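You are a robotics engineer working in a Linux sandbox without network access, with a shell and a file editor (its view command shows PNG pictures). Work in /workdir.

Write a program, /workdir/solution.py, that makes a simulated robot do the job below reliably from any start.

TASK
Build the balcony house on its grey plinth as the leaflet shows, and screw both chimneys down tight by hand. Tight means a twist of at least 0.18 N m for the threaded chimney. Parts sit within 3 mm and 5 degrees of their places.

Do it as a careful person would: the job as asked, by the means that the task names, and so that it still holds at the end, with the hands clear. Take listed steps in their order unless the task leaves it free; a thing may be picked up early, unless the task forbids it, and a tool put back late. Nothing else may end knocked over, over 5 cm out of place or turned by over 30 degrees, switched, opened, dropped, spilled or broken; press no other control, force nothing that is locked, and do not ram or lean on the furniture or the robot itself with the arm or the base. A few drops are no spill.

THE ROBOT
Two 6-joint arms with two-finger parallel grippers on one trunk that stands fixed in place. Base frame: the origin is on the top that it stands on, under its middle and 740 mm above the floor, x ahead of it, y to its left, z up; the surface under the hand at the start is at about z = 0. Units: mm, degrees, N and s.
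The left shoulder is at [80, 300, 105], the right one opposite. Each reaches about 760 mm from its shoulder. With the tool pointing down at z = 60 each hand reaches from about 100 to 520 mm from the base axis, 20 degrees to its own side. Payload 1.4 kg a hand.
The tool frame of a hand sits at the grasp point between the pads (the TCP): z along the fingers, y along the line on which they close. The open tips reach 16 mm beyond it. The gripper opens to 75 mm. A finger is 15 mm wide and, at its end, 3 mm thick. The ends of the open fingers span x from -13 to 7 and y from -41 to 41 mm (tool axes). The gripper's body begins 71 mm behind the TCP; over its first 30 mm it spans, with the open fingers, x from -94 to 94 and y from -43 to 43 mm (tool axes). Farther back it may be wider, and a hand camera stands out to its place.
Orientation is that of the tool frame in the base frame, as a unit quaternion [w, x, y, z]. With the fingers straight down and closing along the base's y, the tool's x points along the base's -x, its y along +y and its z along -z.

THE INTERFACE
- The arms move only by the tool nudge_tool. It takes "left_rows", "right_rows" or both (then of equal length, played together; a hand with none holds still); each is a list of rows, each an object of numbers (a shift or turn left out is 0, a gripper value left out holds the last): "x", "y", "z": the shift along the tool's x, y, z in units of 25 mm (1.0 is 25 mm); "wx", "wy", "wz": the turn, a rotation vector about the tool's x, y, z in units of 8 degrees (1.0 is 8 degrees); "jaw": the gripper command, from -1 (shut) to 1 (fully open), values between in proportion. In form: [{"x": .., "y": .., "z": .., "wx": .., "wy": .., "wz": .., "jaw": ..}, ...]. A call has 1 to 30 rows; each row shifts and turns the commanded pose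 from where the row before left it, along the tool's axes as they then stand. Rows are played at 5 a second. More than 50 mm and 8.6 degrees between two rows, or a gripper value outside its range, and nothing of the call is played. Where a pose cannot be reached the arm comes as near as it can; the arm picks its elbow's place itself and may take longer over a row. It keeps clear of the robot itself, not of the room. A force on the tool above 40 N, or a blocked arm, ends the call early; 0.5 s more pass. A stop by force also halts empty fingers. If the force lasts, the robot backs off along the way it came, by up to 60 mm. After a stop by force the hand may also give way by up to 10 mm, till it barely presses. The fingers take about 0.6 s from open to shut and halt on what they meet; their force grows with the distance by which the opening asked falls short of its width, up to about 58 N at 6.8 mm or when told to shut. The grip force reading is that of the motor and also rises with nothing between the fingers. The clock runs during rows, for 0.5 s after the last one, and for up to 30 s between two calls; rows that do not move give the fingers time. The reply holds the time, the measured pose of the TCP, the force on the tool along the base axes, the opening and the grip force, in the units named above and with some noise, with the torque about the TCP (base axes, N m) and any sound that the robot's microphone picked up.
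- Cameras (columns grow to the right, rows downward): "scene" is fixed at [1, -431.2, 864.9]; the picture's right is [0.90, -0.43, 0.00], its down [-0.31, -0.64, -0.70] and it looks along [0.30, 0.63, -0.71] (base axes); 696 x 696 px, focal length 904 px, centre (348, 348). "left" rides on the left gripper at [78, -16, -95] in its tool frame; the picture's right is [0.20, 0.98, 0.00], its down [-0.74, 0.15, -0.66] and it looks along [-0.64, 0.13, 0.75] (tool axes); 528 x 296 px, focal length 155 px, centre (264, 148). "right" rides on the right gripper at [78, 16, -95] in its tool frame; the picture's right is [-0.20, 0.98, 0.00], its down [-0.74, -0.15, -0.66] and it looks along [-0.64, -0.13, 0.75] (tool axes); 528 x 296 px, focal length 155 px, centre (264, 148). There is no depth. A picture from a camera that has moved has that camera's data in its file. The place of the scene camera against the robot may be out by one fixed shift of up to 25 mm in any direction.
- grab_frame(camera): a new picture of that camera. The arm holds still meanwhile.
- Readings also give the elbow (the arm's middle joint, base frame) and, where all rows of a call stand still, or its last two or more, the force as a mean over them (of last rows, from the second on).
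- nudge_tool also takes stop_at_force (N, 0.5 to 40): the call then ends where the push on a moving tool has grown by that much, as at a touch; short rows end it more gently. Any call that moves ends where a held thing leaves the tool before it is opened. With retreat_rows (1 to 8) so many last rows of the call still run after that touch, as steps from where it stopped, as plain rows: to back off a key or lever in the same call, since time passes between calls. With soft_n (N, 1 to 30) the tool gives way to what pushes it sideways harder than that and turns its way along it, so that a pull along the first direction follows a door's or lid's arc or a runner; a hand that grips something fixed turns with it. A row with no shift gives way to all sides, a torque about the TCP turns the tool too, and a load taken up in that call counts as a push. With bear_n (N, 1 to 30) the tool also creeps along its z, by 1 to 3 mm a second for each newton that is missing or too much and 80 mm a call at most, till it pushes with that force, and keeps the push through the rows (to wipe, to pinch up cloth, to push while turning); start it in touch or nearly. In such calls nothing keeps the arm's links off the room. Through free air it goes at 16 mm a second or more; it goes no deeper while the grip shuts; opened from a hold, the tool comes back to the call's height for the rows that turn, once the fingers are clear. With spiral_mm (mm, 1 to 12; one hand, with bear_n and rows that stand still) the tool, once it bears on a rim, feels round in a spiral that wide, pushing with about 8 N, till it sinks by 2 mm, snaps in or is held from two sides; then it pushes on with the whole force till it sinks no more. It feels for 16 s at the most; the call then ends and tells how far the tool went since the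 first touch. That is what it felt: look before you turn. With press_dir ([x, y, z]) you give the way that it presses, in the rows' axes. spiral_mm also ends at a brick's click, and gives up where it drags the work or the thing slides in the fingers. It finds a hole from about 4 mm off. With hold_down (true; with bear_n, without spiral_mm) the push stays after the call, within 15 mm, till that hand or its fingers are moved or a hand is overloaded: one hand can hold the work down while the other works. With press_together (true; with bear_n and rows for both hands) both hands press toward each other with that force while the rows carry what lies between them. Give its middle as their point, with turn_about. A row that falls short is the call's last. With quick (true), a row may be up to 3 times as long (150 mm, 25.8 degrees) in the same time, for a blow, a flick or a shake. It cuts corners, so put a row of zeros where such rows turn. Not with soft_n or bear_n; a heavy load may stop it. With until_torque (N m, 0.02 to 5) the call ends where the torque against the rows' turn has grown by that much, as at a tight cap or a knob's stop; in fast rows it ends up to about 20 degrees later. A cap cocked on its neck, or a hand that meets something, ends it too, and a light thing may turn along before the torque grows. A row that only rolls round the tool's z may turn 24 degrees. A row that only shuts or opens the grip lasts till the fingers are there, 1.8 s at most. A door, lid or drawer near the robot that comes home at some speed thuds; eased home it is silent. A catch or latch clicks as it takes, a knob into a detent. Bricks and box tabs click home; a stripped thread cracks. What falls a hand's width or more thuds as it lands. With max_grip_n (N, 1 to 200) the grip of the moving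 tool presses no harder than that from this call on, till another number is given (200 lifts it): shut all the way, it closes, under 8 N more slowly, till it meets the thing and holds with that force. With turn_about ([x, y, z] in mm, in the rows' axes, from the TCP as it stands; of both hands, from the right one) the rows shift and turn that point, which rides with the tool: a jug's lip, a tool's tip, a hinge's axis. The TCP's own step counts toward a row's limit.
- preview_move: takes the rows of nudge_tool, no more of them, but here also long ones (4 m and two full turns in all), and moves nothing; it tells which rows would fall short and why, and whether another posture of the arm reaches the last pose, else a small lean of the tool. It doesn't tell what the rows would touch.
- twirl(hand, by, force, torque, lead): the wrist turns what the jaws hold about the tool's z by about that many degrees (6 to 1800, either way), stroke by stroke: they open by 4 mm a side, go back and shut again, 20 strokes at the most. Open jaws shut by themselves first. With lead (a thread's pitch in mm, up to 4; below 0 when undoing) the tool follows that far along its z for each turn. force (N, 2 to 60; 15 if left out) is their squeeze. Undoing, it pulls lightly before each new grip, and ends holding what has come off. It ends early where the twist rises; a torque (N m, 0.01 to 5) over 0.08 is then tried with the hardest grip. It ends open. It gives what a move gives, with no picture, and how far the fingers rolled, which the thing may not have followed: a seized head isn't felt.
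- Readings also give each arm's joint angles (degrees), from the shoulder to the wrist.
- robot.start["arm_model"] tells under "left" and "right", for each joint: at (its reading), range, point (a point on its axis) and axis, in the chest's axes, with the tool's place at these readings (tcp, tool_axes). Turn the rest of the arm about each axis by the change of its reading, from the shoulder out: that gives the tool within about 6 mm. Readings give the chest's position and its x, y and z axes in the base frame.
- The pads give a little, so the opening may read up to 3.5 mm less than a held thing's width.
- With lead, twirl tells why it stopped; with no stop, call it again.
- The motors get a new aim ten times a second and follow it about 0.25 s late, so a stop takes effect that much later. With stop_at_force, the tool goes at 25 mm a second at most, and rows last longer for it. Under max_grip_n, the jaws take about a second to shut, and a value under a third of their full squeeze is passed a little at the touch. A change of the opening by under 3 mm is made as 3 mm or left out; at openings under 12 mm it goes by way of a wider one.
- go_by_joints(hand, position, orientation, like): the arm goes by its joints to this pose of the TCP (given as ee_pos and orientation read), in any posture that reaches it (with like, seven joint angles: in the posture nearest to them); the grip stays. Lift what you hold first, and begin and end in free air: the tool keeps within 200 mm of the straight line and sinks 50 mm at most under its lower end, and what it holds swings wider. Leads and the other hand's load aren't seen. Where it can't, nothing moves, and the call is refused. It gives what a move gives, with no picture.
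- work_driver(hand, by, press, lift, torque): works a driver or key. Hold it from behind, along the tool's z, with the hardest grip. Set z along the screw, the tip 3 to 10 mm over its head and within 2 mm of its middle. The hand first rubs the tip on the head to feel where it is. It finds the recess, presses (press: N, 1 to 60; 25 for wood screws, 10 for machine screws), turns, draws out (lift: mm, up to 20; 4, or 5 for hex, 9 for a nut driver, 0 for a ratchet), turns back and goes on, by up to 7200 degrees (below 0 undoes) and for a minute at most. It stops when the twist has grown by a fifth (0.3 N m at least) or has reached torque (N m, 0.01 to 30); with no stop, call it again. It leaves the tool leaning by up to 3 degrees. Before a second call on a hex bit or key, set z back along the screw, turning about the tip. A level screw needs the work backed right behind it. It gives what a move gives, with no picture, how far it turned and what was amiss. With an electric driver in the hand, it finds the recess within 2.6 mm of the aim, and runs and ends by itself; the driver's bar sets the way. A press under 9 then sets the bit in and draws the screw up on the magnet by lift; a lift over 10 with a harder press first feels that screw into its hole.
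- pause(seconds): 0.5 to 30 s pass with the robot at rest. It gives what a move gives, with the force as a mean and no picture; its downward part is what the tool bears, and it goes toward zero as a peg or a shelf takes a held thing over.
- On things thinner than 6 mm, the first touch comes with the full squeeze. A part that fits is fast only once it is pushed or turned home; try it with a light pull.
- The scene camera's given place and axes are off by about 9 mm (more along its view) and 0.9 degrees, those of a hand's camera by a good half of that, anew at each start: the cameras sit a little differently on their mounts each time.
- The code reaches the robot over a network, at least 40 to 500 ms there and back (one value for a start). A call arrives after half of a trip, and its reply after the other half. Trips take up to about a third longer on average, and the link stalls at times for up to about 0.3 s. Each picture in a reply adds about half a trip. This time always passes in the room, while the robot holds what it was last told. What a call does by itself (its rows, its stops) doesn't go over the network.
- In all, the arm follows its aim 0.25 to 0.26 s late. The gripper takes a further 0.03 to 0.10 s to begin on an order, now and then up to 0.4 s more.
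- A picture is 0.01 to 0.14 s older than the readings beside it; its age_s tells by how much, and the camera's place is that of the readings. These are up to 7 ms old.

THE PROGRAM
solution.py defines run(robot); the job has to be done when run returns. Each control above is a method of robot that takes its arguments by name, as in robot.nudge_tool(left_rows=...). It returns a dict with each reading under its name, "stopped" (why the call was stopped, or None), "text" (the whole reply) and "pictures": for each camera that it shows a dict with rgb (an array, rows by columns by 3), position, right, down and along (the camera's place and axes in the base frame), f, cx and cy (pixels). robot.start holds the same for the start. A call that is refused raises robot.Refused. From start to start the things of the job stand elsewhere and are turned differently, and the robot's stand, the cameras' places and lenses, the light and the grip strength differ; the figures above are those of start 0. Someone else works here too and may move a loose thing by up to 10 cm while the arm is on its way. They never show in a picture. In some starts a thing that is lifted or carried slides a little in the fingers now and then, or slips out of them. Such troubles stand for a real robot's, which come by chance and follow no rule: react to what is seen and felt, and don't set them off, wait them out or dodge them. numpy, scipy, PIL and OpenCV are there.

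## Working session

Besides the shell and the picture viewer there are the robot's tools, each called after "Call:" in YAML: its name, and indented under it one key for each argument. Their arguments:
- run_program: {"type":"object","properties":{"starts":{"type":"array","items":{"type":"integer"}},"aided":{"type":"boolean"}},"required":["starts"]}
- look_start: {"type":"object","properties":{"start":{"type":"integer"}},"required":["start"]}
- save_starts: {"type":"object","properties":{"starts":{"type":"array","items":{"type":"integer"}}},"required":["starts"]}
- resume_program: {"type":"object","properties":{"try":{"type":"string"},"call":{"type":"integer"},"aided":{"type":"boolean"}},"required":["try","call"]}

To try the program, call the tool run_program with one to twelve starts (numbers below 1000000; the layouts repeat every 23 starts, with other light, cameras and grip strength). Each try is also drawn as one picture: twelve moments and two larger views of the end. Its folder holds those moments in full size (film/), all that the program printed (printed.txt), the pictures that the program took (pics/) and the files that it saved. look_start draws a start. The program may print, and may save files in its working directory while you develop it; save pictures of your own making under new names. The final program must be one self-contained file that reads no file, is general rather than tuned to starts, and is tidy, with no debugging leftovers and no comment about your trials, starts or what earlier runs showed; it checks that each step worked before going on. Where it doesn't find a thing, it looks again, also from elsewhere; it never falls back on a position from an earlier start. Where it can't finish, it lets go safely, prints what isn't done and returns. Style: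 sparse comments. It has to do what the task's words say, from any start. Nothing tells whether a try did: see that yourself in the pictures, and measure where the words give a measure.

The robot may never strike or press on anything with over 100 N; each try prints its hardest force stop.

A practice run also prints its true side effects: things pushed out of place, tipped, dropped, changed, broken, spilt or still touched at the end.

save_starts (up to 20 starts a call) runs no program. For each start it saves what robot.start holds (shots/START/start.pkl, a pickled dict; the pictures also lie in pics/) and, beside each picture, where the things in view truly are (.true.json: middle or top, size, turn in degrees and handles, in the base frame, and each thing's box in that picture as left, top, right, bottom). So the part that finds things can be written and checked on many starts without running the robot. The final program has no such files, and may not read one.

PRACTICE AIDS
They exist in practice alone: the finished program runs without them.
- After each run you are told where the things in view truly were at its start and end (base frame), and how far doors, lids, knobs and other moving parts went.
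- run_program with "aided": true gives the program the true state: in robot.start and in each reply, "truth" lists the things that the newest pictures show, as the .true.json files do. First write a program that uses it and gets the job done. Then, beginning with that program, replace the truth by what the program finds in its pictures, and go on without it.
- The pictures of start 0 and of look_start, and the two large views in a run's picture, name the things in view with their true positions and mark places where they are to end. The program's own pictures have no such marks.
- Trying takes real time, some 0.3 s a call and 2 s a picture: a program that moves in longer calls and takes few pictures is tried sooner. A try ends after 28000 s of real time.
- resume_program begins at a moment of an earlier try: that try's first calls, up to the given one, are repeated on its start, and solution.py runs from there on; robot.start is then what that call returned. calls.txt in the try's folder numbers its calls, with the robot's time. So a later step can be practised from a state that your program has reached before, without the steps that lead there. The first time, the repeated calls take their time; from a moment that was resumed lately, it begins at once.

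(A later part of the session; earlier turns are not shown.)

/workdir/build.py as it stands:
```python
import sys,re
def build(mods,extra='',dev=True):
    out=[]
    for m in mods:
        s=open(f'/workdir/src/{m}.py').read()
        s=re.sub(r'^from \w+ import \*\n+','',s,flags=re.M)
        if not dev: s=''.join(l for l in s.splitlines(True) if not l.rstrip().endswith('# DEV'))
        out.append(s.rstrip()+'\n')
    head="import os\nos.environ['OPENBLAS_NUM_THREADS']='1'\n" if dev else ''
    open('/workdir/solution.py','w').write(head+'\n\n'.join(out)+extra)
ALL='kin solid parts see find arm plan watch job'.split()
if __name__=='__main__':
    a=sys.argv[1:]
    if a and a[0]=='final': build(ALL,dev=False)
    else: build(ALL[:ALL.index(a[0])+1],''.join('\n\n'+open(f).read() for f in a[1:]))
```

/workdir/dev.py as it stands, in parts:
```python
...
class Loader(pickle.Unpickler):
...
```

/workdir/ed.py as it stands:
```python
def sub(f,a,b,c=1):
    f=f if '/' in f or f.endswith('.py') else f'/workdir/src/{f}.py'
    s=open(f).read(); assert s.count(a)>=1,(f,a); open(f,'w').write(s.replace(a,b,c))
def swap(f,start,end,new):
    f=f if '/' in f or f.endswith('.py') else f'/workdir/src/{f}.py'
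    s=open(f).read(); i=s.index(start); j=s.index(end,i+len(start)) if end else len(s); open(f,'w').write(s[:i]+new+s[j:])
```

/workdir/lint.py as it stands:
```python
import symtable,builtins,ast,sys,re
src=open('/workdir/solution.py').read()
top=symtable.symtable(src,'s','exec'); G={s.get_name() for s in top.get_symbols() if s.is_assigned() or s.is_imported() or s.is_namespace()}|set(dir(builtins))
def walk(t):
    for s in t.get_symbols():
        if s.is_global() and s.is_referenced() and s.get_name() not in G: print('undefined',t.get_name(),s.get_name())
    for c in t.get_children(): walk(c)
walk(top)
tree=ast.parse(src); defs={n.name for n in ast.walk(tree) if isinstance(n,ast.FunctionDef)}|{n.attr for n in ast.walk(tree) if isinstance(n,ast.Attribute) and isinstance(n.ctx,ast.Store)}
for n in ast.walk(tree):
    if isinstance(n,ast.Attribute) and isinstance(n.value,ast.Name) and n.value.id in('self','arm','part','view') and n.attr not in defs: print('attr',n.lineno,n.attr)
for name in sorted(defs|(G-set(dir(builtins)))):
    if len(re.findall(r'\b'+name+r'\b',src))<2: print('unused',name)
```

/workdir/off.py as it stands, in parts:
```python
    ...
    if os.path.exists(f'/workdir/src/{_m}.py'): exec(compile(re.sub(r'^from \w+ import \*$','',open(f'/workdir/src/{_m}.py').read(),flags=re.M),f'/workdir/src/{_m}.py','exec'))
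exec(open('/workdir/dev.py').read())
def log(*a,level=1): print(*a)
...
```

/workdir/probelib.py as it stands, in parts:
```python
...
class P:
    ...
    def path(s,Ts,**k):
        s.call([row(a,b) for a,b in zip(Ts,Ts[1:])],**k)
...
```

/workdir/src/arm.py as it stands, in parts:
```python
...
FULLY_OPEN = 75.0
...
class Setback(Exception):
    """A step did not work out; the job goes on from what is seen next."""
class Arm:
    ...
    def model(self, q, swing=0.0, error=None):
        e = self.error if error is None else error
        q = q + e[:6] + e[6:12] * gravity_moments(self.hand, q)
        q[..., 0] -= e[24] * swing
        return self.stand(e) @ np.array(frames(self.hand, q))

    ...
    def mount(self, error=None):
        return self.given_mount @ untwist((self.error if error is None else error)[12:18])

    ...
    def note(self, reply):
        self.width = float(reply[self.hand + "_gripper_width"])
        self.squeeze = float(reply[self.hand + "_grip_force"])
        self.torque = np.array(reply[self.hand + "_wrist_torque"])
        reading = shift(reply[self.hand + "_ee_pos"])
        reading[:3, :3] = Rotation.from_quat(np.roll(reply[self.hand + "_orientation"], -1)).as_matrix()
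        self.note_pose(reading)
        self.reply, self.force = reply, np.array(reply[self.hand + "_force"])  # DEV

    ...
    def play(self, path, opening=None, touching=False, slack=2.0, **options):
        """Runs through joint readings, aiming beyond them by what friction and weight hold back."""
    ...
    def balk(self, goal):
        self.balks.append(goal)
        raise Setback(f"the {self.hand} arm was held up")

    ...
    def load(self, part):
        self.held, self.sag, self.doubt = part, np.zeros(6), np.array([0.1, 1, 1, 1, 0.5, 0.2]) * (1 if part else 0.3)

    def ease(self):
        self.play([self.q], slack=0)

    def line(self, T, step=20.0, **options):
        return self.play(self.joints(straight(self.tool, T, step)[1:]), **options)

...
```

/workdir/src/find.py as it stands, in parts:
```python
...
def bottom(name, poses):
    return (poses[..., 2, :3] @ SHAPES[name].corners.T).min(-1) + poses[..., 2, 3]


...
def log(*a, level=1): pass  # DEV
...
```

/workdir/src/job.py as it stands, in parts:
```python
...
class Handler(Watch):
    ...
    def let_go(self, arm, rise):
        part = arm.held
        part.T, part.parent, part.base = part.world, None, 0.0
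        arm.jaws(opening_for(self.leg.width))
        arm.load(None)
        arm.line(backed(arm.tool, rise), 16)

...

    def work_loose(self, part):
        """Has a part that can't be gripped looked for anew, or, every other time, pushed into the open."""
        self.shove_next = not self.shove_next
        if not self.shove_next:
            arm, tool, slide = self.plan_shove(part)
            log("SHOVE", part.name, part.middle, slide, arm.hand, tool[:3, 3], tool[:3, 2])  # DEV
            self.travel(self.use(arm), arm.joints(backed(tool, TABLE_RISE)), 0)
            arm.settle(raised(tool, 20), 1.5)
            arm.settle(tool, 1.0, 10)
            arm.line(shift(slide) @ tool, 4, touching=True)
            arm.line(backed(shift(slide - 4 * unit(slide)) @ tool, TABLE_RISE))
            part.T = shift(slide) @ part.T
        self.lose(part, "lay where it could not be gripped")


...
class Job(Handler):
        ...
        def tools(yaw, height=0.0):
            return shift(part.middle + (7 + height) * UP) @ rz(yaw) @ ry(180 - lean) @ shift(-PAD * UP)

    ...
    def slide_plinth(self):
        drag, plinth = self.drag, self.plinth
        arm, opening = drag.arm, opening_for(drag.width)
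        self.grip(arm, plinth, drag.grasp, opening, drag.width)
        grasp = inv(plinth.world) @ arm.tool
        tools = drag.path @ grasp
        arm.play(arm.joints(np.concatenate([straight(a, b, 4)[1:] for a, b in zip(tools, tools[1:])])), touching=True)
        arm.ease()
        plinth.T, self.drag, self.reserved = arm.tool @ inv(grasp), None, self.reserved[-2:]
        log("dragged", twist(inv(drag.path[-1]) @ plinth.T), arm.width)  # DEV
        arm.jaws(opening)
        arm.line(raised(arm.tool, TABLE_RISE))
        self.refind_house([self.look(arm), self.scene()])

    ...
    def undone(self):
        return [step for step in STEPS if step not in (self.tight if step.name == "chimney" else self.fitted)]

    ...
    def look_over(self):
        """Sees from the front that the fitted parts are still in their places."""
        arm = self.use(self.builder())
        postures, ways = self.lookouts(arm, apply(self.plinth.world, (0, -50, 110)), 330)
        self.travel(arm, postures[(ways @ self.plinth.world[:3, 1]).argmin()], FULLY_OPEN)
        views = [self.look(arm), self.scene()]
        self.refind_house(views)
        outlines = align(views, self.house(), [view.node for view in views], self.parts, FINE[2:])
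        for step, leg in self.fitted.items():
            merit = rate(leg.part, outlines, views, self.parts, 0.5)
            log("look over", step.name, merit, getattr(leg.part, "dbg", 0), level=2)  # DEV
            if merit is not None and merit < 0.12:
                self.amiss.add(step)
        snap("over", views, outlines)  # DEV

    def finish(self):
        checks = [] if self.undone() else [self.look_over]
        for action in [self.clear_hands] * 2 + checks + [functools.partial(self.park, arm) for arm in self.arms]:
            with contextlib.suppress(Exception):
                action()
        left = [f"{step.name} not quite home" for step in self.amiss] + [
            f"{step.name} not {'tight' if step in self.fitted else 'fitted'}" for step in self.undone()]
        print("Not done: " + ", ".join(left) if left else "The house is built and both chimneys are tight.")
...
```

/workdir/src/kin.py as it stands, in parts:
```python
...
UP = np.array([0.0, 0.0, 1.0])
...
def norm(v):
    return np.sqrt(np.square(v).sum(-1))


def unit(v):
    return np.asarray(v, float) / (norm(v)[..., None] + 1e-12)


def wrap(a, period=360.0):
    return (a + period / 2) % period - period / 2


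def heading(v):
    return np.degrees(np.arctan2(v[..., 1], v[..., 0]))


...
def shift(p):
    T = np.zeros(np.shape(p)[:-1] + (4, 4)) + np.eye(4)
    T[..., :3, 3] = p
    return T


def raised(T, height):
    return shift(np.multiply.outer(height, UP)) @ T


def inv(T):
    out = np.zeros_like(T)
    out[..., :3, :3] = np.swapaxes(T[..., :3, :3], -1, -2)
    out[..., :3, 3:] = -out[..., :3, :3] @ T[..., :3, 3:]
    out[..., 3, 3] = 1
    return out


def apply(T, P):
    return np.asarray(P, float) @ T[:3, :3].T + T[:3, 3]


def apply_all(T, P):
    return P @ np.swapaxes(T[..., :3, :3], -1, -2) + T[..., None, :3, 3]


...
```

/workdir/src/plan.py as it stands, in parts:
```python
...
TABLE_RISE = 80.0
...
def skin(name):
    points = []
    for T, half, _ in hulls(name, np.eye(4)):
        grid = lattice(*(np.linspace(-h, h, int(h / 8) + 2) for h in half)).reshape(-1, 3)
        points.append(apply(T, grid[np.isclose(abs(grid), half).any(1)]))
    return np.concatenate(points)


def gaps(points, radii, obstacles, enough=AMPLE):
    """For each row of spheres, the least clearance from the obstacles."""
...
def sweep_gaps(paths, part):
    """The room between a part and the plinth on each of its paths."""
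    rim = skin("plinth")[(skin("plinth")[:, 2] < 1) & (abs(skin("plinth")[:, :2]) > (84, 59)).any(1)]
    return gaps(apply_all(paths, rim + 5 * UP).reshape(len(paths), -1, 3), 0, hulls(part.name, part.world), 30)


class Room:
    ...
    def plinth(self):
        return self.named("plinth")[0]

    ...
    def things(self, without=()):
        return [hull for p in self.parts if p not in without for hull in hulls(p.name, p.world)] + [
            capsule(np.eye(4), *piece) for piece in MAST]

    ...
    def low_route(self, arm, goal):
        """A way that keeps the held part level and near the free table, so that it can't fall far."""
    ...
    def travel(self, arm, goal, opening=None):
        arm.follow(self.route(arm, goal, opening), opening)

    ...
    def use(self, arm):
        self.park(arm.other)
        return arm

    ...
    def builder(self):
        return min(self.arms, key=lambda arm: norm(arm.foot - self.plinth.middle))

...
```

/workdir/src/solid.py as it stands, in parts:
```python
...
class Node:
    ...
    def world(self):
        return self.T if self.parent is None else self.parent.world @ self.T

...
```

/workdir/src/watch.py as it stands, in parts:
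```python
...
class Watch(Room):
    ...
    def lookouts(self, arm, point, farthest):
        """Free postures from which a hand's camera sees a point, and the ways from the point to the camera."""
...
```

```bash
cd /workdir && cat > /tmp/e1.py <<'EOF'
import sys; sys.path.insert(0,'/workdir')
from ed import *
sub('job','''        arm = self.use(self.builder())
        postures, ways = self.lookouts(arm, apply(self.plinth.world, (0, -50, 110)), 330)
        self.travel(arm, postures[(ways @ self.plinth.world[:3, 1]).argmin()], FULLY_OPEN)
''','''        arm, front = self.use(self.builder()), apply(self.plinth.world, (0, -50, 110))
        postures, ways = self.lookouts(arm, front, 330)
        sight = unit(apply_all(inv(arm.model(postures)[-1] @ arm.mount()), front[None])[:, 0])
        self.travel(arm, postures[(ways @ self.plinth.world[:3, 1] + abs(sight[:, 1] + 0.45)).argmin()], FULLY_OPEN)
''')
sub('job','''    def work_loose(self, part):''','''    def put_straight_down(self):
        """Sets a part for which no place was found on whatever is under it."""
        for arm in (arm for arm in self.arms if arm.held):
            points = apply(arm.held.world, skin(arm.held.name))
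            drops = np.linspace(0, points[:, 2].min(), 60)
            touches = gaps(points - drops[:, None, None] * UP, 0, self.things([arm.held])) < 1
            arm.line(raised(arm.tool, -drops[touches].min(initial=drops[-1])), 5, touching=True)
            self.let_go(arm, TABLE_RISE)

    def work_loose(self, part):''')
sub('job','''        checks = [] if self.undone() else [self.look_over]
        for action in [self.clear_hands] * 2 + checks + [functools.partial(self.park, arm) for arm in self.arms]:
''','''        actions = [self.clear_hands, self.clear_hands, self.put_straight_down if self.undone() else self.look_over]
        for action in actions + [functools.partial(self.park, arm) for arm in self.arms]:
''')
sub('arm','''        self.torque = np.array(reply[self.hand + "_wrist_torque"])
''','''        self.torque, self.stop = np.array(reply[self.hand + "_wrist_torque"]), reply.get("stopped")
''')
sub('arm','''        raise Setback(f"the {self.hand} arm was held up")''','''        raise Setback(f"the {self.hand} arm " + (f"was stopped: {self.stop}" if self.stop else "fell short of its aim"))''')
EOF
python /tmp/e1.py && grep -n "def straight" -A8 src/kin.py && python build.py final && python lint.py; cat dry.py | head -50; cat runs/022_start61/printed.txt
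```

```text
105:def straight(A, B, step):
106-    distance, angle = apart(A, B)
107-    share = np.linspace(0, 1, int(max(distance / step, angle / min(step, 7))) + 2)
108-    return A @ untwist(share[:, None] * twist(inv(A) @ B))
109-
110-
111-def foot(hand):
112-    return np.array([60.0, 300 * SIDE[hand], 0.0])
113-
import os; os.environ['OPENBLAS_NUM_THREADS']='1'
import sys,pickle,json,time; sys.path.insert(0,'/workdir/src')
import plan
from plan import *
from lay import things
from data6 import NAME
np.set_printoptions(precision=1,suppress=True,linewidth=200)
NOTES=[]
plan.log=lambda *a,**k: NOTES.append(a[0])
OVER=24
class Fake:
    def __init__(s,st): s.start=pickle.load(open(f'/workdir/shots/{st}/start.pkl','rb'))
def room(st):
    R=Room(Fake(st)); R.rows=0; R.tt=0; R.hs=[]; R.paths=[]
    for t in things(st):
        n=NAME.get(t['name'])
        if not n: continue
        T=shift([*t['centre'][:2],RACK_FLOOR*(n in PANELS)])@rz(t['yaw'])
        if n=='baluster' and t['centre'][2]<12: T=shift([*t['centre'][:2],0])@rz(t['yaw'])@rests(n)[1]@shift([0,0,-20])
        R.parts.append(Part(n,T,RACK_FLOOR*(n in PANELS)))
        if n=='door':
            R.parts+= [Part('door rack',shift([*t['centre'][:2],0])@rz(-90)),Part('peg rack',shift([t['centre'][0]-71,t['centre'][1],0])@rz(-90))]
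    pl=R.named('plinth')[0]; R.parts.append(Part('leaflet',shift([max([630]+[apply(p.world,p.shape.corners)[:,0].max()+105 for p in R.parts if abs(p.middle[1]-pl.middle[1])<230]),pl.middle[1],0])@rz(-90)))
    P=np.concatenate([apply(p.world,p.shape.corners) for p in R.loose()+[pl]]); R.strip=np.array([[40,P[:,1].min()],[455,P[:,1].max()]])
    R.missing=lambda: []
    for a in R.arms: a.q=rest_joints(a)
    return R
def draw(R,label=''):
    k=0.3; im=np.zeros((int(800*k),int(1650*k),3),np.uint8)+30
    px=lambda p:(int((800-p[1])*k*8),int((720-p[0])*k*8))
    for s in (300,-300): cv2.circle(im,px((60,s)),int(40*k*8),(70,70,70),1,16,3)
    for p in R.parts:
        P=np.array([px(q) for q in apply(p.world,p.shape.corners)]); cv2.polylines(im,[cv2.convexHull(P)],True,(255,80,80) if p.upset else (255,255,255) if p.name!='plinth' else (255,255,0),1,16,3)
    cv2.putText(im,label,(5,15),0,0.45,(0,255,0))
    return im
def go(R,arm,p):
    arm.q=p[-1]; arm.node.T=arm.model(arm.q)[-1]; R.rows+=len(p)
def move(R,leg,rise):
    a=leg.arm; o=R.arms[a is R.arms[0]]; p=leg.part
    if abs(o.q-rest_joints(o)).max()>5: go(R,o,R.route(o,rest_joints(o)))
    go(R,a,R.route(a,a.joints(backed(p.world@leg.take,TABLE_RISE)),opening_for(leg.width)))
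    l0=np.degrees(np.arccos(-(p.world@leg.take)[2,2]))
    go(R,a,[a.joints(raised(p.world@leg.take,CARRY_HEIGHT))])
    a.held=p; p.parent=a.node; p.T=inv(leg.grasp); a.width=leg.width
    NOTES.clear(); t=time.time(); path=R.low_route(a,backed(leg.place@leg.twin@leg.grasp,rise if leg.final else CARRY_HEIGHT)); R.tt=max(R.tt,time.time()-t)
    R.hs+=list(bottom(p.name,a.model(path)[-1]@p.T)); go(R,a,path)
    if not leg.final: go(R,a,[a.joints(backed(leg.place@leg.twin@leg.grasp,TABLE_RISE))])
    a.held=None; p.parent=None; p.T=leg.rest; p.base=0.0; a.width=opening_for(leg.width)
    lean=np.degrees(np.arccos(-(leg.place@leg.twin@leg.grasp)[2,2]))
    return f"{p.name[:3].upper() if leg.final else p.name[:3]}{a.hand[0]}"+(f"(w{leg.width:.0f} {l0:.0f}>{lean:.0f} up{np.round(leg.rest[2,:3]).astype(int)})" if R.dbg[3] else f"{lean:.0f}")+f"{'F'*int(leg.width<9)}{'T%d'%R.dbg[2] if R.dbg[2] else ''}"+(f"[{R.dbg[0]}]" if R.dbg[0]>3 else '')+'^'*len(NOTES)
Setback: the upper storey is not where it was
Setback: the right arm was held up
The house is built and both chimneys are tight.
```

```bash
cd /workdir && ls runs/023_start72/ck_* | sort -t_ -k3 -n | head -8; grep -n "LEG\|drag" runs/023_start72/log.txt | head -8
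cat > giveup.py <<'EOF'
MOST_SETBACKS = 0
def _haul2(self, arm, tool):
    path = self.low_route(arm, tool); arm.play(path[:max(2, len(path) // 2)]); log('GIVE UP with', arm.held.name, arm.held.middle)
    raise Setback('test of giving up')
def _no_place(self, arm): raise Setback('test: no place')
Job.haul, Job.put_aside = _haul2, _no_place
_down = Job.put_straight_down
def _down2(self):
    held = [a.held for a in self.arms if a.held]
    try: _down(self)
    except Exception: log(traceback.format_exc()); raise
    log('PUT DOWN', [(p.name, p.middle, bottom(p.name, p.world)) for p in held])
Job.put_straight_down = _down2
EOF
```

```text
runs/023_start72/ck_0.pkl
runs/023_start72/ck_70.pkl
runs/023_start72/ck_86.pkl
runs/023_start72/ck_100.pkl
runs/023_start72/ck_115.pkl
runs/023_start72/ck_129.pkl
runs/023_start72/ck_146.pkl
runs/023_start72/ck_161.pkl
114:[70 173s cpu17] drag planned [29.41 16.12]
120:[82 196s cpu18] dragged [-13.36 -10.58   2.9   -0.75   2.61   2.83] 8.9
122:[86 200s cpu19] drag planned [17.92  3.04]
127:[96 216s cpu19] dragged [ -5.18 -12.56   2.29  -0.85   1.3    1.68] 8.9
129:[100 219s cpu20] drag planned [11.85  2.99]
135:[110 235s cpu20] dragged [-7.86 -7.36  2.76 -0.2   1.85  2.05] 8.8
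138:[115 238s cpu21] drag planned [15.38  1.74]
143:[125 254s cpu21] dragged [ -3.3  -11.41   1.78  -0.72   1.2    1.14] 8.9
```

```bash
cd /workdir && for d in runs/023_start*; do echo $d $(grep -c "dragged" $d/log.txt) $(grep "dragged" $d/log.txt | cut -d' ' -f5- | tr -s ' ' | tr '\n' ';'); done; sed -n 112,146p runs/023_start72/log.txt | cut -c1-220
```

```text
runs/023_start61 1 [-2.08 -3.69 -0.38 -0.22 -0.11 2.08] 8.8;
runs/023_start62 1 [-0.32 0.3 -1.37 -0.3 -0.45 3.26] 9.0;
runs/023_start72 7 [-13.36 -10.58 2.9 -0.75 2.61 2.83] 8.9;[ -5.18 -12.56 2.29 -0.85 1.3 1.68] 8.9;[-7.86 -7.36 2.76 -0.2 1.85 2.05] 8.8;[ -3.3 -11.41 1.78 -0.72 1.2 1.14] 8.9;[ -3.25 -11.99 2.26 -1.31 0.71 0.5 ] 8.8;[-5.25 -8.62 1.79 -0.3 0.95 1.63] 8.8;[-11.53 -1.36 2.19 -0.07 1.5 2.2 ] 8.8;
runs/023_start73 1 [-0.35 8.93 0.57 1. 0.13 1.24] 8.9;
runs/023_start74 1 [ 6.41 1.12 -1.36 0.12 -1.04 -2.65] 8.8;
runs/023_start75 1 [ 0.34 3.98 0.3 0.45 0.16 -1.8 ] 9.0;
runs/023_start76 1 [-1.16 2.63 -0.7 0.13 -0.37 2.31] 8.8;
runs/023_start77 1 [11.75 4.19 -1.69 0.46 -1.64 -2.28] 8.7;
runs/023_start78 1 [-14.74 -0.32 -3. -0.12 2.49 -0.51] 8.7;
runs/023_start79 1 [ 0.92 8.22 0.71 0.44 -0.7 1.45] 8.8;
runs/023_start80 1 [15.45 -0.62 -3.73 0.15 -2.51 -1.78] 8.7;
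runs/023_start81 1 [ 2.26 2.19 0.69 0.58 -0.5 1.69] 8.8;
     right [-0.1   0.57 -0.07  4.62  0.04  2.85  0.    0.04  0.08  0.3   1.2   0.    1.45 -5.53 -3.87 -0.53 -0.4  -0.93 13.03 -1.99 -3.64  0.53 -1.17 -0.    0.15]
[70 173s cpu17] rest left 290.0
[70 173s cpu17] drag planned [29.41 16.12]
[72 182s cpu18] refind plinth [-0.55  1.39 -0.   -0.09  0.12  0.41] [0.68 0.66] [  0.7    1.   234.04]
     still moving [0.68 0.23]
[76 185s cpu18] refind plinth [ 0.26 -0.57 -0.08 -0.13  0.05 -0.25] [0.76] [  0.76   1.   241.77]
[79 191s cpu18] at grasp [ 0.23 -0.33  1.35  0.16  0.08 -0.48] [-0.06 -0.34 -1.37]
[80 192s cpu18] shut 8.8 8.4 [ 0.03 -0.98 -1.47]
[82 196s cpu18] dragged [-13.36 -10.58   2.9   -0.75   2.61   2.83] 8.9
[86 200s cpu18] house [ 1.12 -2.9  -3.32  0.54 -2.46  1.41] [0.79] [array([  0.73, 240.5 ]), array([  0.83, 378.39])]
[86 200s cpu19] drag planned [17.92  3.04]
[88 203s cpu19] refind plinth [ 1.02  0.02  0.29 -0.08 -0.09  0.13] [0.73 0.7 ] [  0.74   1.   253.4 ]
[90 205s cpu19] refind plinth [-0.18  0.02  0.23 -0.02  0.02 -0.  ] [0.8] [  0.8    0.98 241.8 ]
[93 210s cpu19] at grasp [ 0.07  0.96 -0.   -0.03 -0.09  0.37] [ 0.09  0.96 -0.01]
[94 211s cpu19] shut 8.8 8.4 [ 0.11  0.54 -0.04]
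[96 216s cpu19] dragged [ -5.18 -12.56   2.29  -0.85   1.3    1.68] 8.9
[100 219s cpu19] house [-0.   -0.33 -2.78  0.92 -1.44  0.29] [0.81] [array([  0.72, 239.2 ]), array([  0.86, 381.45])]
[100 219s cpu20] drag planned [11.85  2.99]
[102 223s cpu20] refind plinth [ 0.68 -0.24  0.56 -0.04  0.08  0.17] [0.77 0.73] [  0.77   1.   248.32]
     still moving [0.75 0.12]
[105 225s cpu20] refind plinth [ 0.02 -0.26 -0.02 -0.08  0.05 -0.07] [0.78] [  0.78   0.99 245.59]
[107 229s cpu20] at grasp [-0.32 -0.59 -2.58 -0.19 -0.6   0.09] [-0.1  -0.58  2.6 ]
[108 230s cpu20] shut 8.8 8.4 [-0.69 -0.57  0.74]
[110 235s cpu20] dragged [-7.86 -7.36  2.76 -0.2   1.85  2.05] 8.8
     still moving [0.89 0.13]
[115 238s cpu20] house [ 0.57 -2.17 -3.1   0.13 -1.86  0.68] [0.8] [array([  0.71, 239.3 ]), array([  0.86, 381.47])]
[115 238s cpu21] drag planned [15.38  1.74]
[117 242s cpu21] refind plinth [ 0.53  0.19  0.37 -0.11  0.05  0.11] [0.74 0.7 ] [  0.74   1.   251.81]
[119 244s cpu21] refind plinth [-0.11  0.34  0.02 -0.02  0.08 -0.03] [0.8] [  0.8    0.99 242.37]
[122 249s cpu21] at grasp [-0.23  0.2  -1.96 -0.18 -0.49  0.11] [0.03 0.21 1.97]
[123 250s cpu21] shut 8.8 8.4 [-0.21  0.25  1.71]
[125 254s cpu21] dragged [ -3.3  -11.41   1.78  -0.72   1.2    1.14] 8.9
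[129 258s cpu21] house [-0.37 -0.66 -2.04  0.72 -1.16  0.69] [0.8] [array([  0.73, 231.68]), array([  0.85, 383.97])]
[129 258s cpu22] drag planned [10.37  2.58]
[131 261s cpu22] refind plinth [ 0.54  0.1   0.32 -0.03  0.06  0.32] [0.76 0.72] [  0.76   1.   244.39]
```

```bash
cd /workdir && cat > /tmp/h.py <<'EOF'
import sys,os; os.chdir('/tmp'); sys.path.insert(0,'/workdir')
import build
src=''.join(__import__('re').sub(r'^from \w+ import \*\n+','',open(f'/workdir/src/{m}.py').read(),flags=8)+'\n' for m in build.ALL)+open('/workdir/dev.py').read()
exec(src)
for n in (70,86,100,115,129,146,161,175):
    try: job=Loader(open(f'/workdir/runs/023_start72/ck_{n}.pkl','rb')).load()
    except FileNotFoundError: continue
    out=job.plinth.world[:3,3]-job.builder().foot
    print(n, job.plinth.world[:3,3], norm(out), wrap(heading(job.plinth.world[:,1])-heading(out)), sorted((round(sweep_gaps(job.plinth.world[None,None],p)[0]),p.name) for p in job.parts if p is not job.plinth)[:3])
M=pickle.load(open('/workdir/runs/023_start72/moves.pkl','rb'))
for m in M:
    if 78<m[0]<130: print(m[0],m[2],m[7])
EOF
python /tmp/h.py; ls runs/023_start72/s_0* | head -12
```

```text
70 [ 356.33 -190.9    -0.17] 315.7799389367897 71.82388317253708 [(29, 'baluster'), (30, 'baluster'), (30, 'baluster')]
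86 [ 363.52 -181.86   -0.42] 325.703656678262 58.890835854495464 [(30, 'baluster'), (30, 'baluster'), (30, 'baluster')]
100 [ 364.77 -177.94   -0.42] 328.2991257634335 57.25893779720863 [(30, 'baluster'), (30, 'baluster'), (30, 'baluster')]
115 [ 365.68 -179.6    -0.33] 328.53793785289304 57.32273659885391 [(30, 'baluster'), (30, 'baluster'), (30, 'baluster')]
129 [ 367.25 -177.37   -0.21] 330.81606204311544 57.150255915808685 [(30, 'baluster'), (30, 'baluster'), (30, 'baluster')]
146 [ 368.98 -182.23   -0.  ] 330.6622046821802 56.11601415672757 [(30, 'baluster'), (30, 'baluster'), (30, 'baluster')]
161 [ 369.36 -183.55   -0.22] 330.5501810467072 56.70100530553603 [(30, 'baluster'), (30, 'baluster'), (30, 'baluster')]
175 [ 371.41 -185.76   -0.29] 331.70177999967956 55.88018936206666 [(30, 'baluster'), (30, 'baluster'), (30, 'baluster')]
79 1 [-1.   0.7  0.5]
80 1 [ 0.8  0.4 -0.2]
81 12 [-3.1  0.1  0. ]
82 1 [-0.8 -0.1 -0.2]
83 1 [-0.5  0.8 -0.3]
84 5 [-0.4  0.5 -0.2]
87 2 [0.8 0.1 0.1]
89 2 [2.  0.6 1.3]
92 5 [-0.5 -0.2  0.1]
93 1 [ 0.7  0.6 -0.8]
94 1 [-0.4 -2.2  1.9]
95 12 [-1.4 -1.4  0.2]
96 1 [-0.6 -0.6 -0.5]
97 1 [ 0.4  0.2 -0.4]
98 5 [-3.  -0.3 -1.1]
101 2 [1.8 1.  0.8]
103 2 [0.4 1.4 0. ]
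107 5 [ 0.6 -0.6  0.5]
108 1 [-0.4 -0.3  1.6]
109 12 [ 0.9 -0.9  2.2]
110 1 [1.1 0.8 0.6]
111 1 [-1.2  0.3 -0.4]
112 5 [-3.  -0.1 -0.6]
116 2 [ 0.4 -0.4  0.7]
118 2 [ 1.4 -0.3  1.5]
121 1 [-1.2 -0.8 -1.3]
122 5 [-0.7 -0.8 -0.2]
123 1 [0.  1.6 1.2]
124 12 [ 0.9 -3.   1.7]
125 1 [-0.7 -0.4 -0.1]
126 1 [0.  0.5 0. ]
127 4 [-1.9 -0.9 -1.7]
runs/023_start72/s_0076_refindplinth.jpg
runs/023_start72/s_0090_refindplinth.jpg
runs/023_start72/s_0105_refindplinth.jpg
runs/023_start72/s_0119_refindplinth.jpg
runs/023_start72/s_0134_refindplinth.jpg
runs/023_start72/s_0151_refindplinth.jpg
runs/023_start72/s_0166_refindplinth.jpg
runs/023_start72/s_0180_refindgroundstorey.jpg
runs/023_start72/s_0188_holdgroundstorey.jpg
runs/023_start72/s_0191_holdgroundstorey.jpg
runs/023_start72/s_0196_holdgroundstorey.jpg
runs/023_start72/s_0213_gaugegroundstorey.jpg
```

```bash
cd /workdir && cat > /tmp/e2.py <<'EOF'
import sys; sys.path.insert(0,'/workdir')
from ed import *
sub('job','''for a, b in zip(tools, tools[1:])])), touching=True)
        arm.ease()
''','''for a, b in zip(tools, tools[1:])])), touching=True)
        lag = (tools[-1] - arm.tool)[:3, 3].clip(-15, 15) * (1, 1, 0)
        log("lag", lag)  # DEV
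        if norm(lag) > 5:
            arm.line(shift(lag) @ tools[-1], 4, touching=True)
        arm.ease()
''')
EOF
python /tmp/e2.py && echo "023_start72 70" > resume.txt && python build.py job dev.py giveup.py && cat cfg.json
```

```text
{"clock":4000}
```

Call:
resume_program:
  try: "023_start72"
  call: 70
  aided: true

```text
start 72: the program ran to its end; ended at 247 s after 40 calls; force stops 0; side effects: none; picture: runs/024_start72/film.png
truly, at the start (base frame, mm): house plinth middle [365.0, -190.0, 106.0], turned 2.0 degrees; ground storey middle [171.0, 199.0, 35.0], turned 72.0 degrees; balcony floor middle [268.0, 33.0, 9.0], turned 18.0 degrees; upper storey middle [479.0, 11.0, 36.0], turned -97.0 degrees; tiled roof middle [373.0, 252.0, 18.0], turned -73.0 degrees; house door middle [430.0, -405.0, 38.0], turned -90.0 degrees; balcony shutter middle [430.0, -347.0, 38.0], turned -90.0 degrees; balcony shutter middle [430.0, -463.0, 38.0], turned -90.0 degrees; baluster middle [299.0, -288.0, 20.0], turned -50.0 degrees; baluster middle [314.0, -343.0, 20.0], turned 97.0 degrees; baluster middle [509.0, -256.0, 20.0], turned 107.0 degrees; handrail middle [418.0, -13.0, 6.0], turned -90.0 degrees; threaded chimney middle [170.0, -194.0, 15.0], turned -61.0 degrees; threaded chimney middle [221.0, -168.0, 15.0], turned -138.0 degrees; lacquer tin middle [490.0, 345.0, 31.0], turned -90.0 degrees; lacquer tin middle [590.0, 330.0, 31.0], turned -90.0 degrees
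truly, at the end (base frame, mm): house plinth middle [382.0, -184.0, 106.0], turned -13.0 degrees; ground storey middle [288.0, 34.0, 50.0], turned 36.0 degrees; balcony floor middle [268.0, 33.0, 9.0], turned 18.0 degrees; upper storey middle [479.0, 11.0, 36.0], turned -97.0 degrees; tiled roof middle [373.0, 252.0, 18.0], turned -73.0 degrees; house door middle [430.0, -405.0, 38.0], turned -90.0 degrees; balcony shutter middle [430.0, -347.0, 38.0], turned -90.0 degrees; balcony shutter middle [430.0, -463.0, 38.0], turned -90.0 degrees; baluster middle [299.0, -288.0, 20.0], turned -50.0 degrees; baluster middle [314.0, -343.0, 20.0], turned 97.0 degrees; baluster middle [509.0, -256.0, 20.0], turned 107.0 degrees; baluster middle [534.0, -494.0, 20.0], turned 97.0 degrees; handrail middle [418.0, -13.0, 6.0], turned -90.0 degrees; threaded chimney middle [170.0, -194.0, 15.0], turned -61.0 degrees; threaded chimney middle [221.0, -168.0, 15.0], turned -138.0 degrees; bus bonnet middle [222.0, -605.0, 14.0], turned -90.0 degrees
Setback: test of giving up
Not done: ground storey not fitted, door not fitted, floor not fitted, upper storey not fitted, shutter not fitted, shutter not fitted, baluster not fitted, baluster not fitted, baluster not fitted, baluster not fitted, handrail not fitted, roof not fitted, chimney not fitted, chimney not fitted
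```

```bash
cd /workdir && cut -c1-200 runs/024_start72/log.txt
```

```text
[70 0s cpu1] drag planned [25.3  17.84]
[72 181s cpu1] refind plinth [-0.92  1.   -0.04 -0.09  0.16  0.58] [0.7  0.66] [  0.7    1.   236.37]
     still moving [0.81 0.14]
[75 183s cpu1] refind plinth [ 0.45 -0.5  -0.11 -0.13  0.03 -0.38] [0.73] [  0.73   1.   247.99]
[80 191s cpu1] at grasp [-0.75 -0.42  0.85  0.16  0.18  0.45] [ 0.86 -0.39 -0.75]
[81 192s cpu1] shut 8.8 8.4 [ 1.76 -0.03  0.11]
[82 196s cpu1] lag [10.21 -1.23  0.  ]
[84 199s cpu1] dragged [-7.33 -3.68  3.47 -0.15  3.17  2.59] 8.8
[88 202s cpu2] house [ 1.86 -1.3  -3.52  0.03 -3.13  0.54] [0.73 0.52 0.79] [array([  0.7 , 237.89]), array([  0.85, 356.94])]
[88 202s cpu2] LEG ground storey right final pinch [-42.     1.65  54.  ] lean 63.0 [ 0.   19.93  0.    0.  ]
     still moving [0.76 0.28]
[91 211s cpu2] refind ground storey [ 0.8  -0.81  0.24 -0.04 -0.05 -0.55] [0.72 0.68] [ 0.72  0.86 87.7 ]
     still moving [0.79 0.27]
[94 214s cpu2] refind ground storey [ 0.35  0.37  0.07  0.2  -0.03  0.  ] [0.75] [  0.75   0.96 109.87]
[97 218s cpu2] at grasp [ 0.57 -0.36 -0.19  0.39  0.18 -0.09] [ 0.2  -0.52 -0.42]
[98 220s cpu2] shut 42.8 43.3 [ 0.79 -0.35 -0.92]
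     hold try 0 0.78 114.85 [-0.32 -0.49  0.34  0.13  1.16 -0.06]
[100 222s cpu2] hold ground storey [-1.18 -0.49 -0.02  0.13  1.16 -0.06] [3.25] [array([  0.78, 114.85])]
[101 225s cpu2] GIVE UP with ground storey [284.22  37.09  83.4 ]
[101 225s cpu2] SETBACK test of giving up
[101 225s cpu2] vs truth han -8,-0,-1/1 | flo -9,0,-0/1 | gro -8,-2,0/-1 | chi -9,-1,0/-22 | pli -8,-1,-0/0 | bal -219,-33,-0 | bal -204,-88,-0 | bal -8,-1,-0 | bal -8,-1,-0 | shu -8,-1,-0/-0 | shu -8
[108 238s cpu2] PUT DOWN [('ground storey', array([283.29,  30.52,  53.43]), 10.923683989235263)]
[110 247s cpu2] END ['ground storey', 'door', 'floor', 'upper storey', 'shutter', 'shutter', 'baluster', 'baluster', 'baluster', 'baluster', 'handrail', 'roof', 'chimney', 'chimney'] ['VmHWM:\t  18084
```

View /workdir/runs/024_start72/film.png

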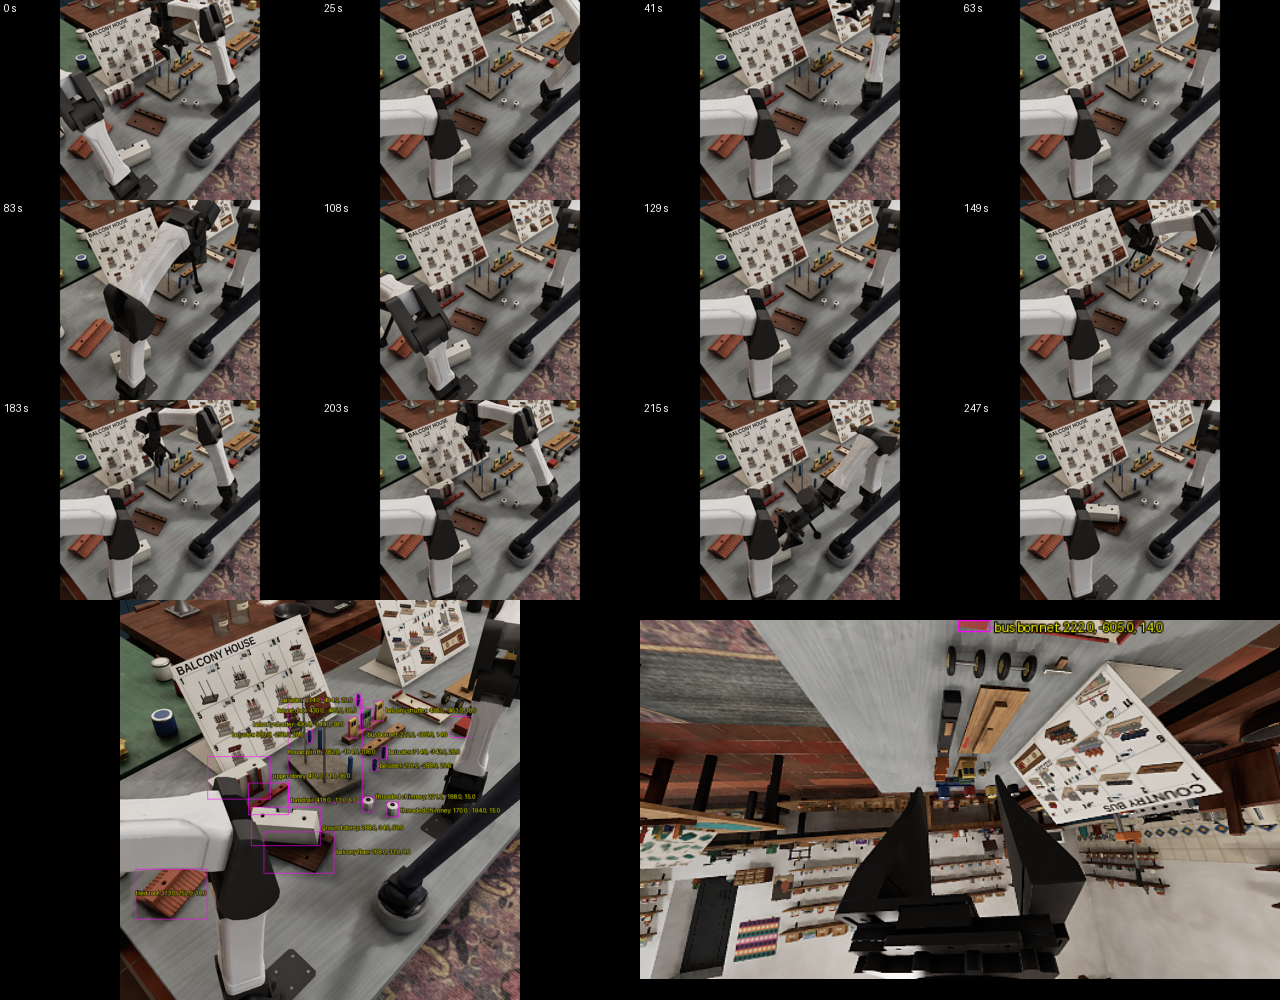

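```bash
cd /workdir && sed -n 1,110p src/find.py
```

```text
from see import *

# ---------------------------------------------------------------- finding things

STOCK = {"plinth": 1, "roof": 1, "floor": 1, "door": 1, "shutter": 2, "door rack": 1, "peg rack": 1,
         "leaflet": 2, "upper storey": 1, "ground storey": 1, "handrail": 1, "baluster": 4, "chimney": 2}
FIXTURES = ("door rack", "peg rack", "leaflet")
SYMMETRY = {"roof": 2, "handrail": 2, "door": 2, "shutter": 2, "door rack": 2, "peg rack": 2,
            "chimney": 8, "baluster": 24}
LOOKALIKES = [("ground storey", "upper storey"), ("door rack", "peg rack")]
PANELS = ("door", "shutter")
FACING_ROBOT = rz(-90)
RACK_FLOOR = 6.0
SIDES_DOWN = [rx(90), ry(90), rx(-90), ry(-90), rx(180)]
TOPPLED = {"ground storey": SIDES_DOWN, "upper storey": SIDES_DOWN, "door": SIDES_DOWN[:2],
           "shutter": SIDES_DOWN[:2], "floor": [rx(188.4), rx(90)], "baluster": [rx(90)],
           "roof": [rx(221.5), rx(180), ry(90)], "handrail": [rx(90)], "chimney": [rx(85.2), rx(180)]}


def twins(name):
    """The turns that leave a part looking the same."""
    return rz(np.linspace(0, 360, SYMMETRY.get(name, 1), endpoint=False))


def bottom(name, poses):
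    return (poses[..., 2, :3] @ SHAPES[name].corners.T).min(-1) + poses[..., 2, 3]


def on_table(name, poses):
    return raised(poses, -bottom(name, poses))


@functools.cache
def rests(name):
    """Poses in which a part may lie at the origin, the upright one first."""
    return on_table(name, np.array([np.eye(4), *TOPPLED.get(name, [])]))


def tipping(a, b):
    """The least turn from one direction to another, as a rotation vector."""
    return unit(np.cross(a, b)) * np.degrees(np.arccos(np.clip((a * b).sum(-1, keepdims=True), -1, 1)))


def turned_about(point, v):
    return shift(point) @ untwist(np.concatenate([0 * v, v], -1)) @ shift(-point)


class Part(Node):
    """A thing of the kit. Its base is the height that it rests at, or None if it is propped up."""

    def __init__(self, name, T, base=0.0):
        super().__init__(T, shape=SHAPES[name])
        self.name, self.base = name, base

    @property
    def racked(self):
        return self.base == RACK_FLOOR

    @property
    def upset(self):
        return bool(self.base is None or self.world[2, 2] < 0.9)

    def level(self, base):
        """The nearest pose in which the part would rest at that height."""
        T, ups = self.world, (rests(self.name)[:, None] @ twins(self.name))[..., 2, :3].reshape(-1, 3)
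        T = T @ turned_about(self.shape.middle, tipping(ups[(ups @ T[2, :3]).argmax()], T[2, :3]))
        return raised(on_table(self.name, T), base)

    def off(self, T):
        return norm(apply(T, self.shape.corners) - apply(self.world, self.shape.corners)).max()

    def loosen(self, slide, swivel, rise=0.25, tilt=0.15):
        """Sets the spread round the present pose, given along and across the table."""
        R = self.world[:3, :3] ** 2
        self.put(self.T, np.sqrt(np.square([(slide, slide, rise), (tilt, tilt, swivel)]) @ R).ravel())

    def ground(self, slide, swivel):
        """As loosen, round the pose in which the part rests."""
        if self.base is None:
            return self.loosen(slide, swivel, slide, swivel)
        self.loosen(slide, swivel)
        self.prior = self.level(self.base)

    def depth_in(self, other):
        """How deep the middles of this part's solids lie in another's."""
        p = apply(inv(other.world) @ self.world, (self.shape.low + self.shape.high) / 2)[:, None]
        return np.minimum(p - other.shape.low, other.shape.high - p).min(2).max()


def sightings(view, name, known):
    """Places on the table where a picture shows a part's paint that nothing known explains."""
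    shape = SHAPES[name]
    paint, step, height = shape.paint[0], max(3.0, shape.radius / 16), 16 if name == "plinth" else shape.middle[2]
    grid = lattice(np.arange(-60, 720, step), np.arange(-860, 860, step), [height])[:, :, 0]
    uv = view.project(grid)
    mass = lookup(view.paint_maps[paint], uv) / np.float32(255) * view.within(uv)
    mass[(mass < 0.4) | (norm(grid - view.eye) > min(0.15 * shape.radius, 3.2) * view.f)] = 0
    if name.endswith("rack"):
        mass *= np.any([norm(grid - k.middle) < 130 for k in known if k.name in PANELS], 0)
    hit = cast(view.eye, unit(grid[mass > 0] - view.eye), [*known, *view.robot_bodies])[1]
    mass[mass > 0] *= ~np.isin(hit, (paint, ROBOT, PAPER, STEEL))
    size = 0.3 * shape.radius / step
    peak = cv2.GaussianBlur(mass, (0, 0), size) - 0.8 * cv2.GaussianBlur(mass, (0, 0), 3 * size)
    i, j = np.nonzero((peak == cv2.dilate(peak, np.ones((int(2 * size) * 2 + 1,) * 2))) & (peak > 0.08))
    return [(peak[i[k], j[k]], grid[i[k], j[k]], view) for k in np.argsort(-peak[i, j])[:7]]


def gathered(seen, radius):
    """Joins sightings of the same place: spots with their views, the likeliest first."""
    while seen:
```

```bash
cd /workdir && python build.py final && python lint.py; python -c "
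import ast;ast.parse(open('solution.py').read())"; grep -nE "DEV|log\(|snap\(|open\(|dbg|truth|pickle" solution.py; cp solution.py old/solution_025.py; rm -rf old/src_025; cp -r src old/src_025; wc -l solution.py; df -h . | tail -1
```

```text
406:    return np.log(rgb + np.float32(8)) @ OPPONENT.T
630:        odds = np.log(view.paints(lookup(view.rgb, uv))[paints, np.arange(len(uv))] + 0.05)
2514 solution.py
/dev/vda        252G  8.7G   73G  11% /
```

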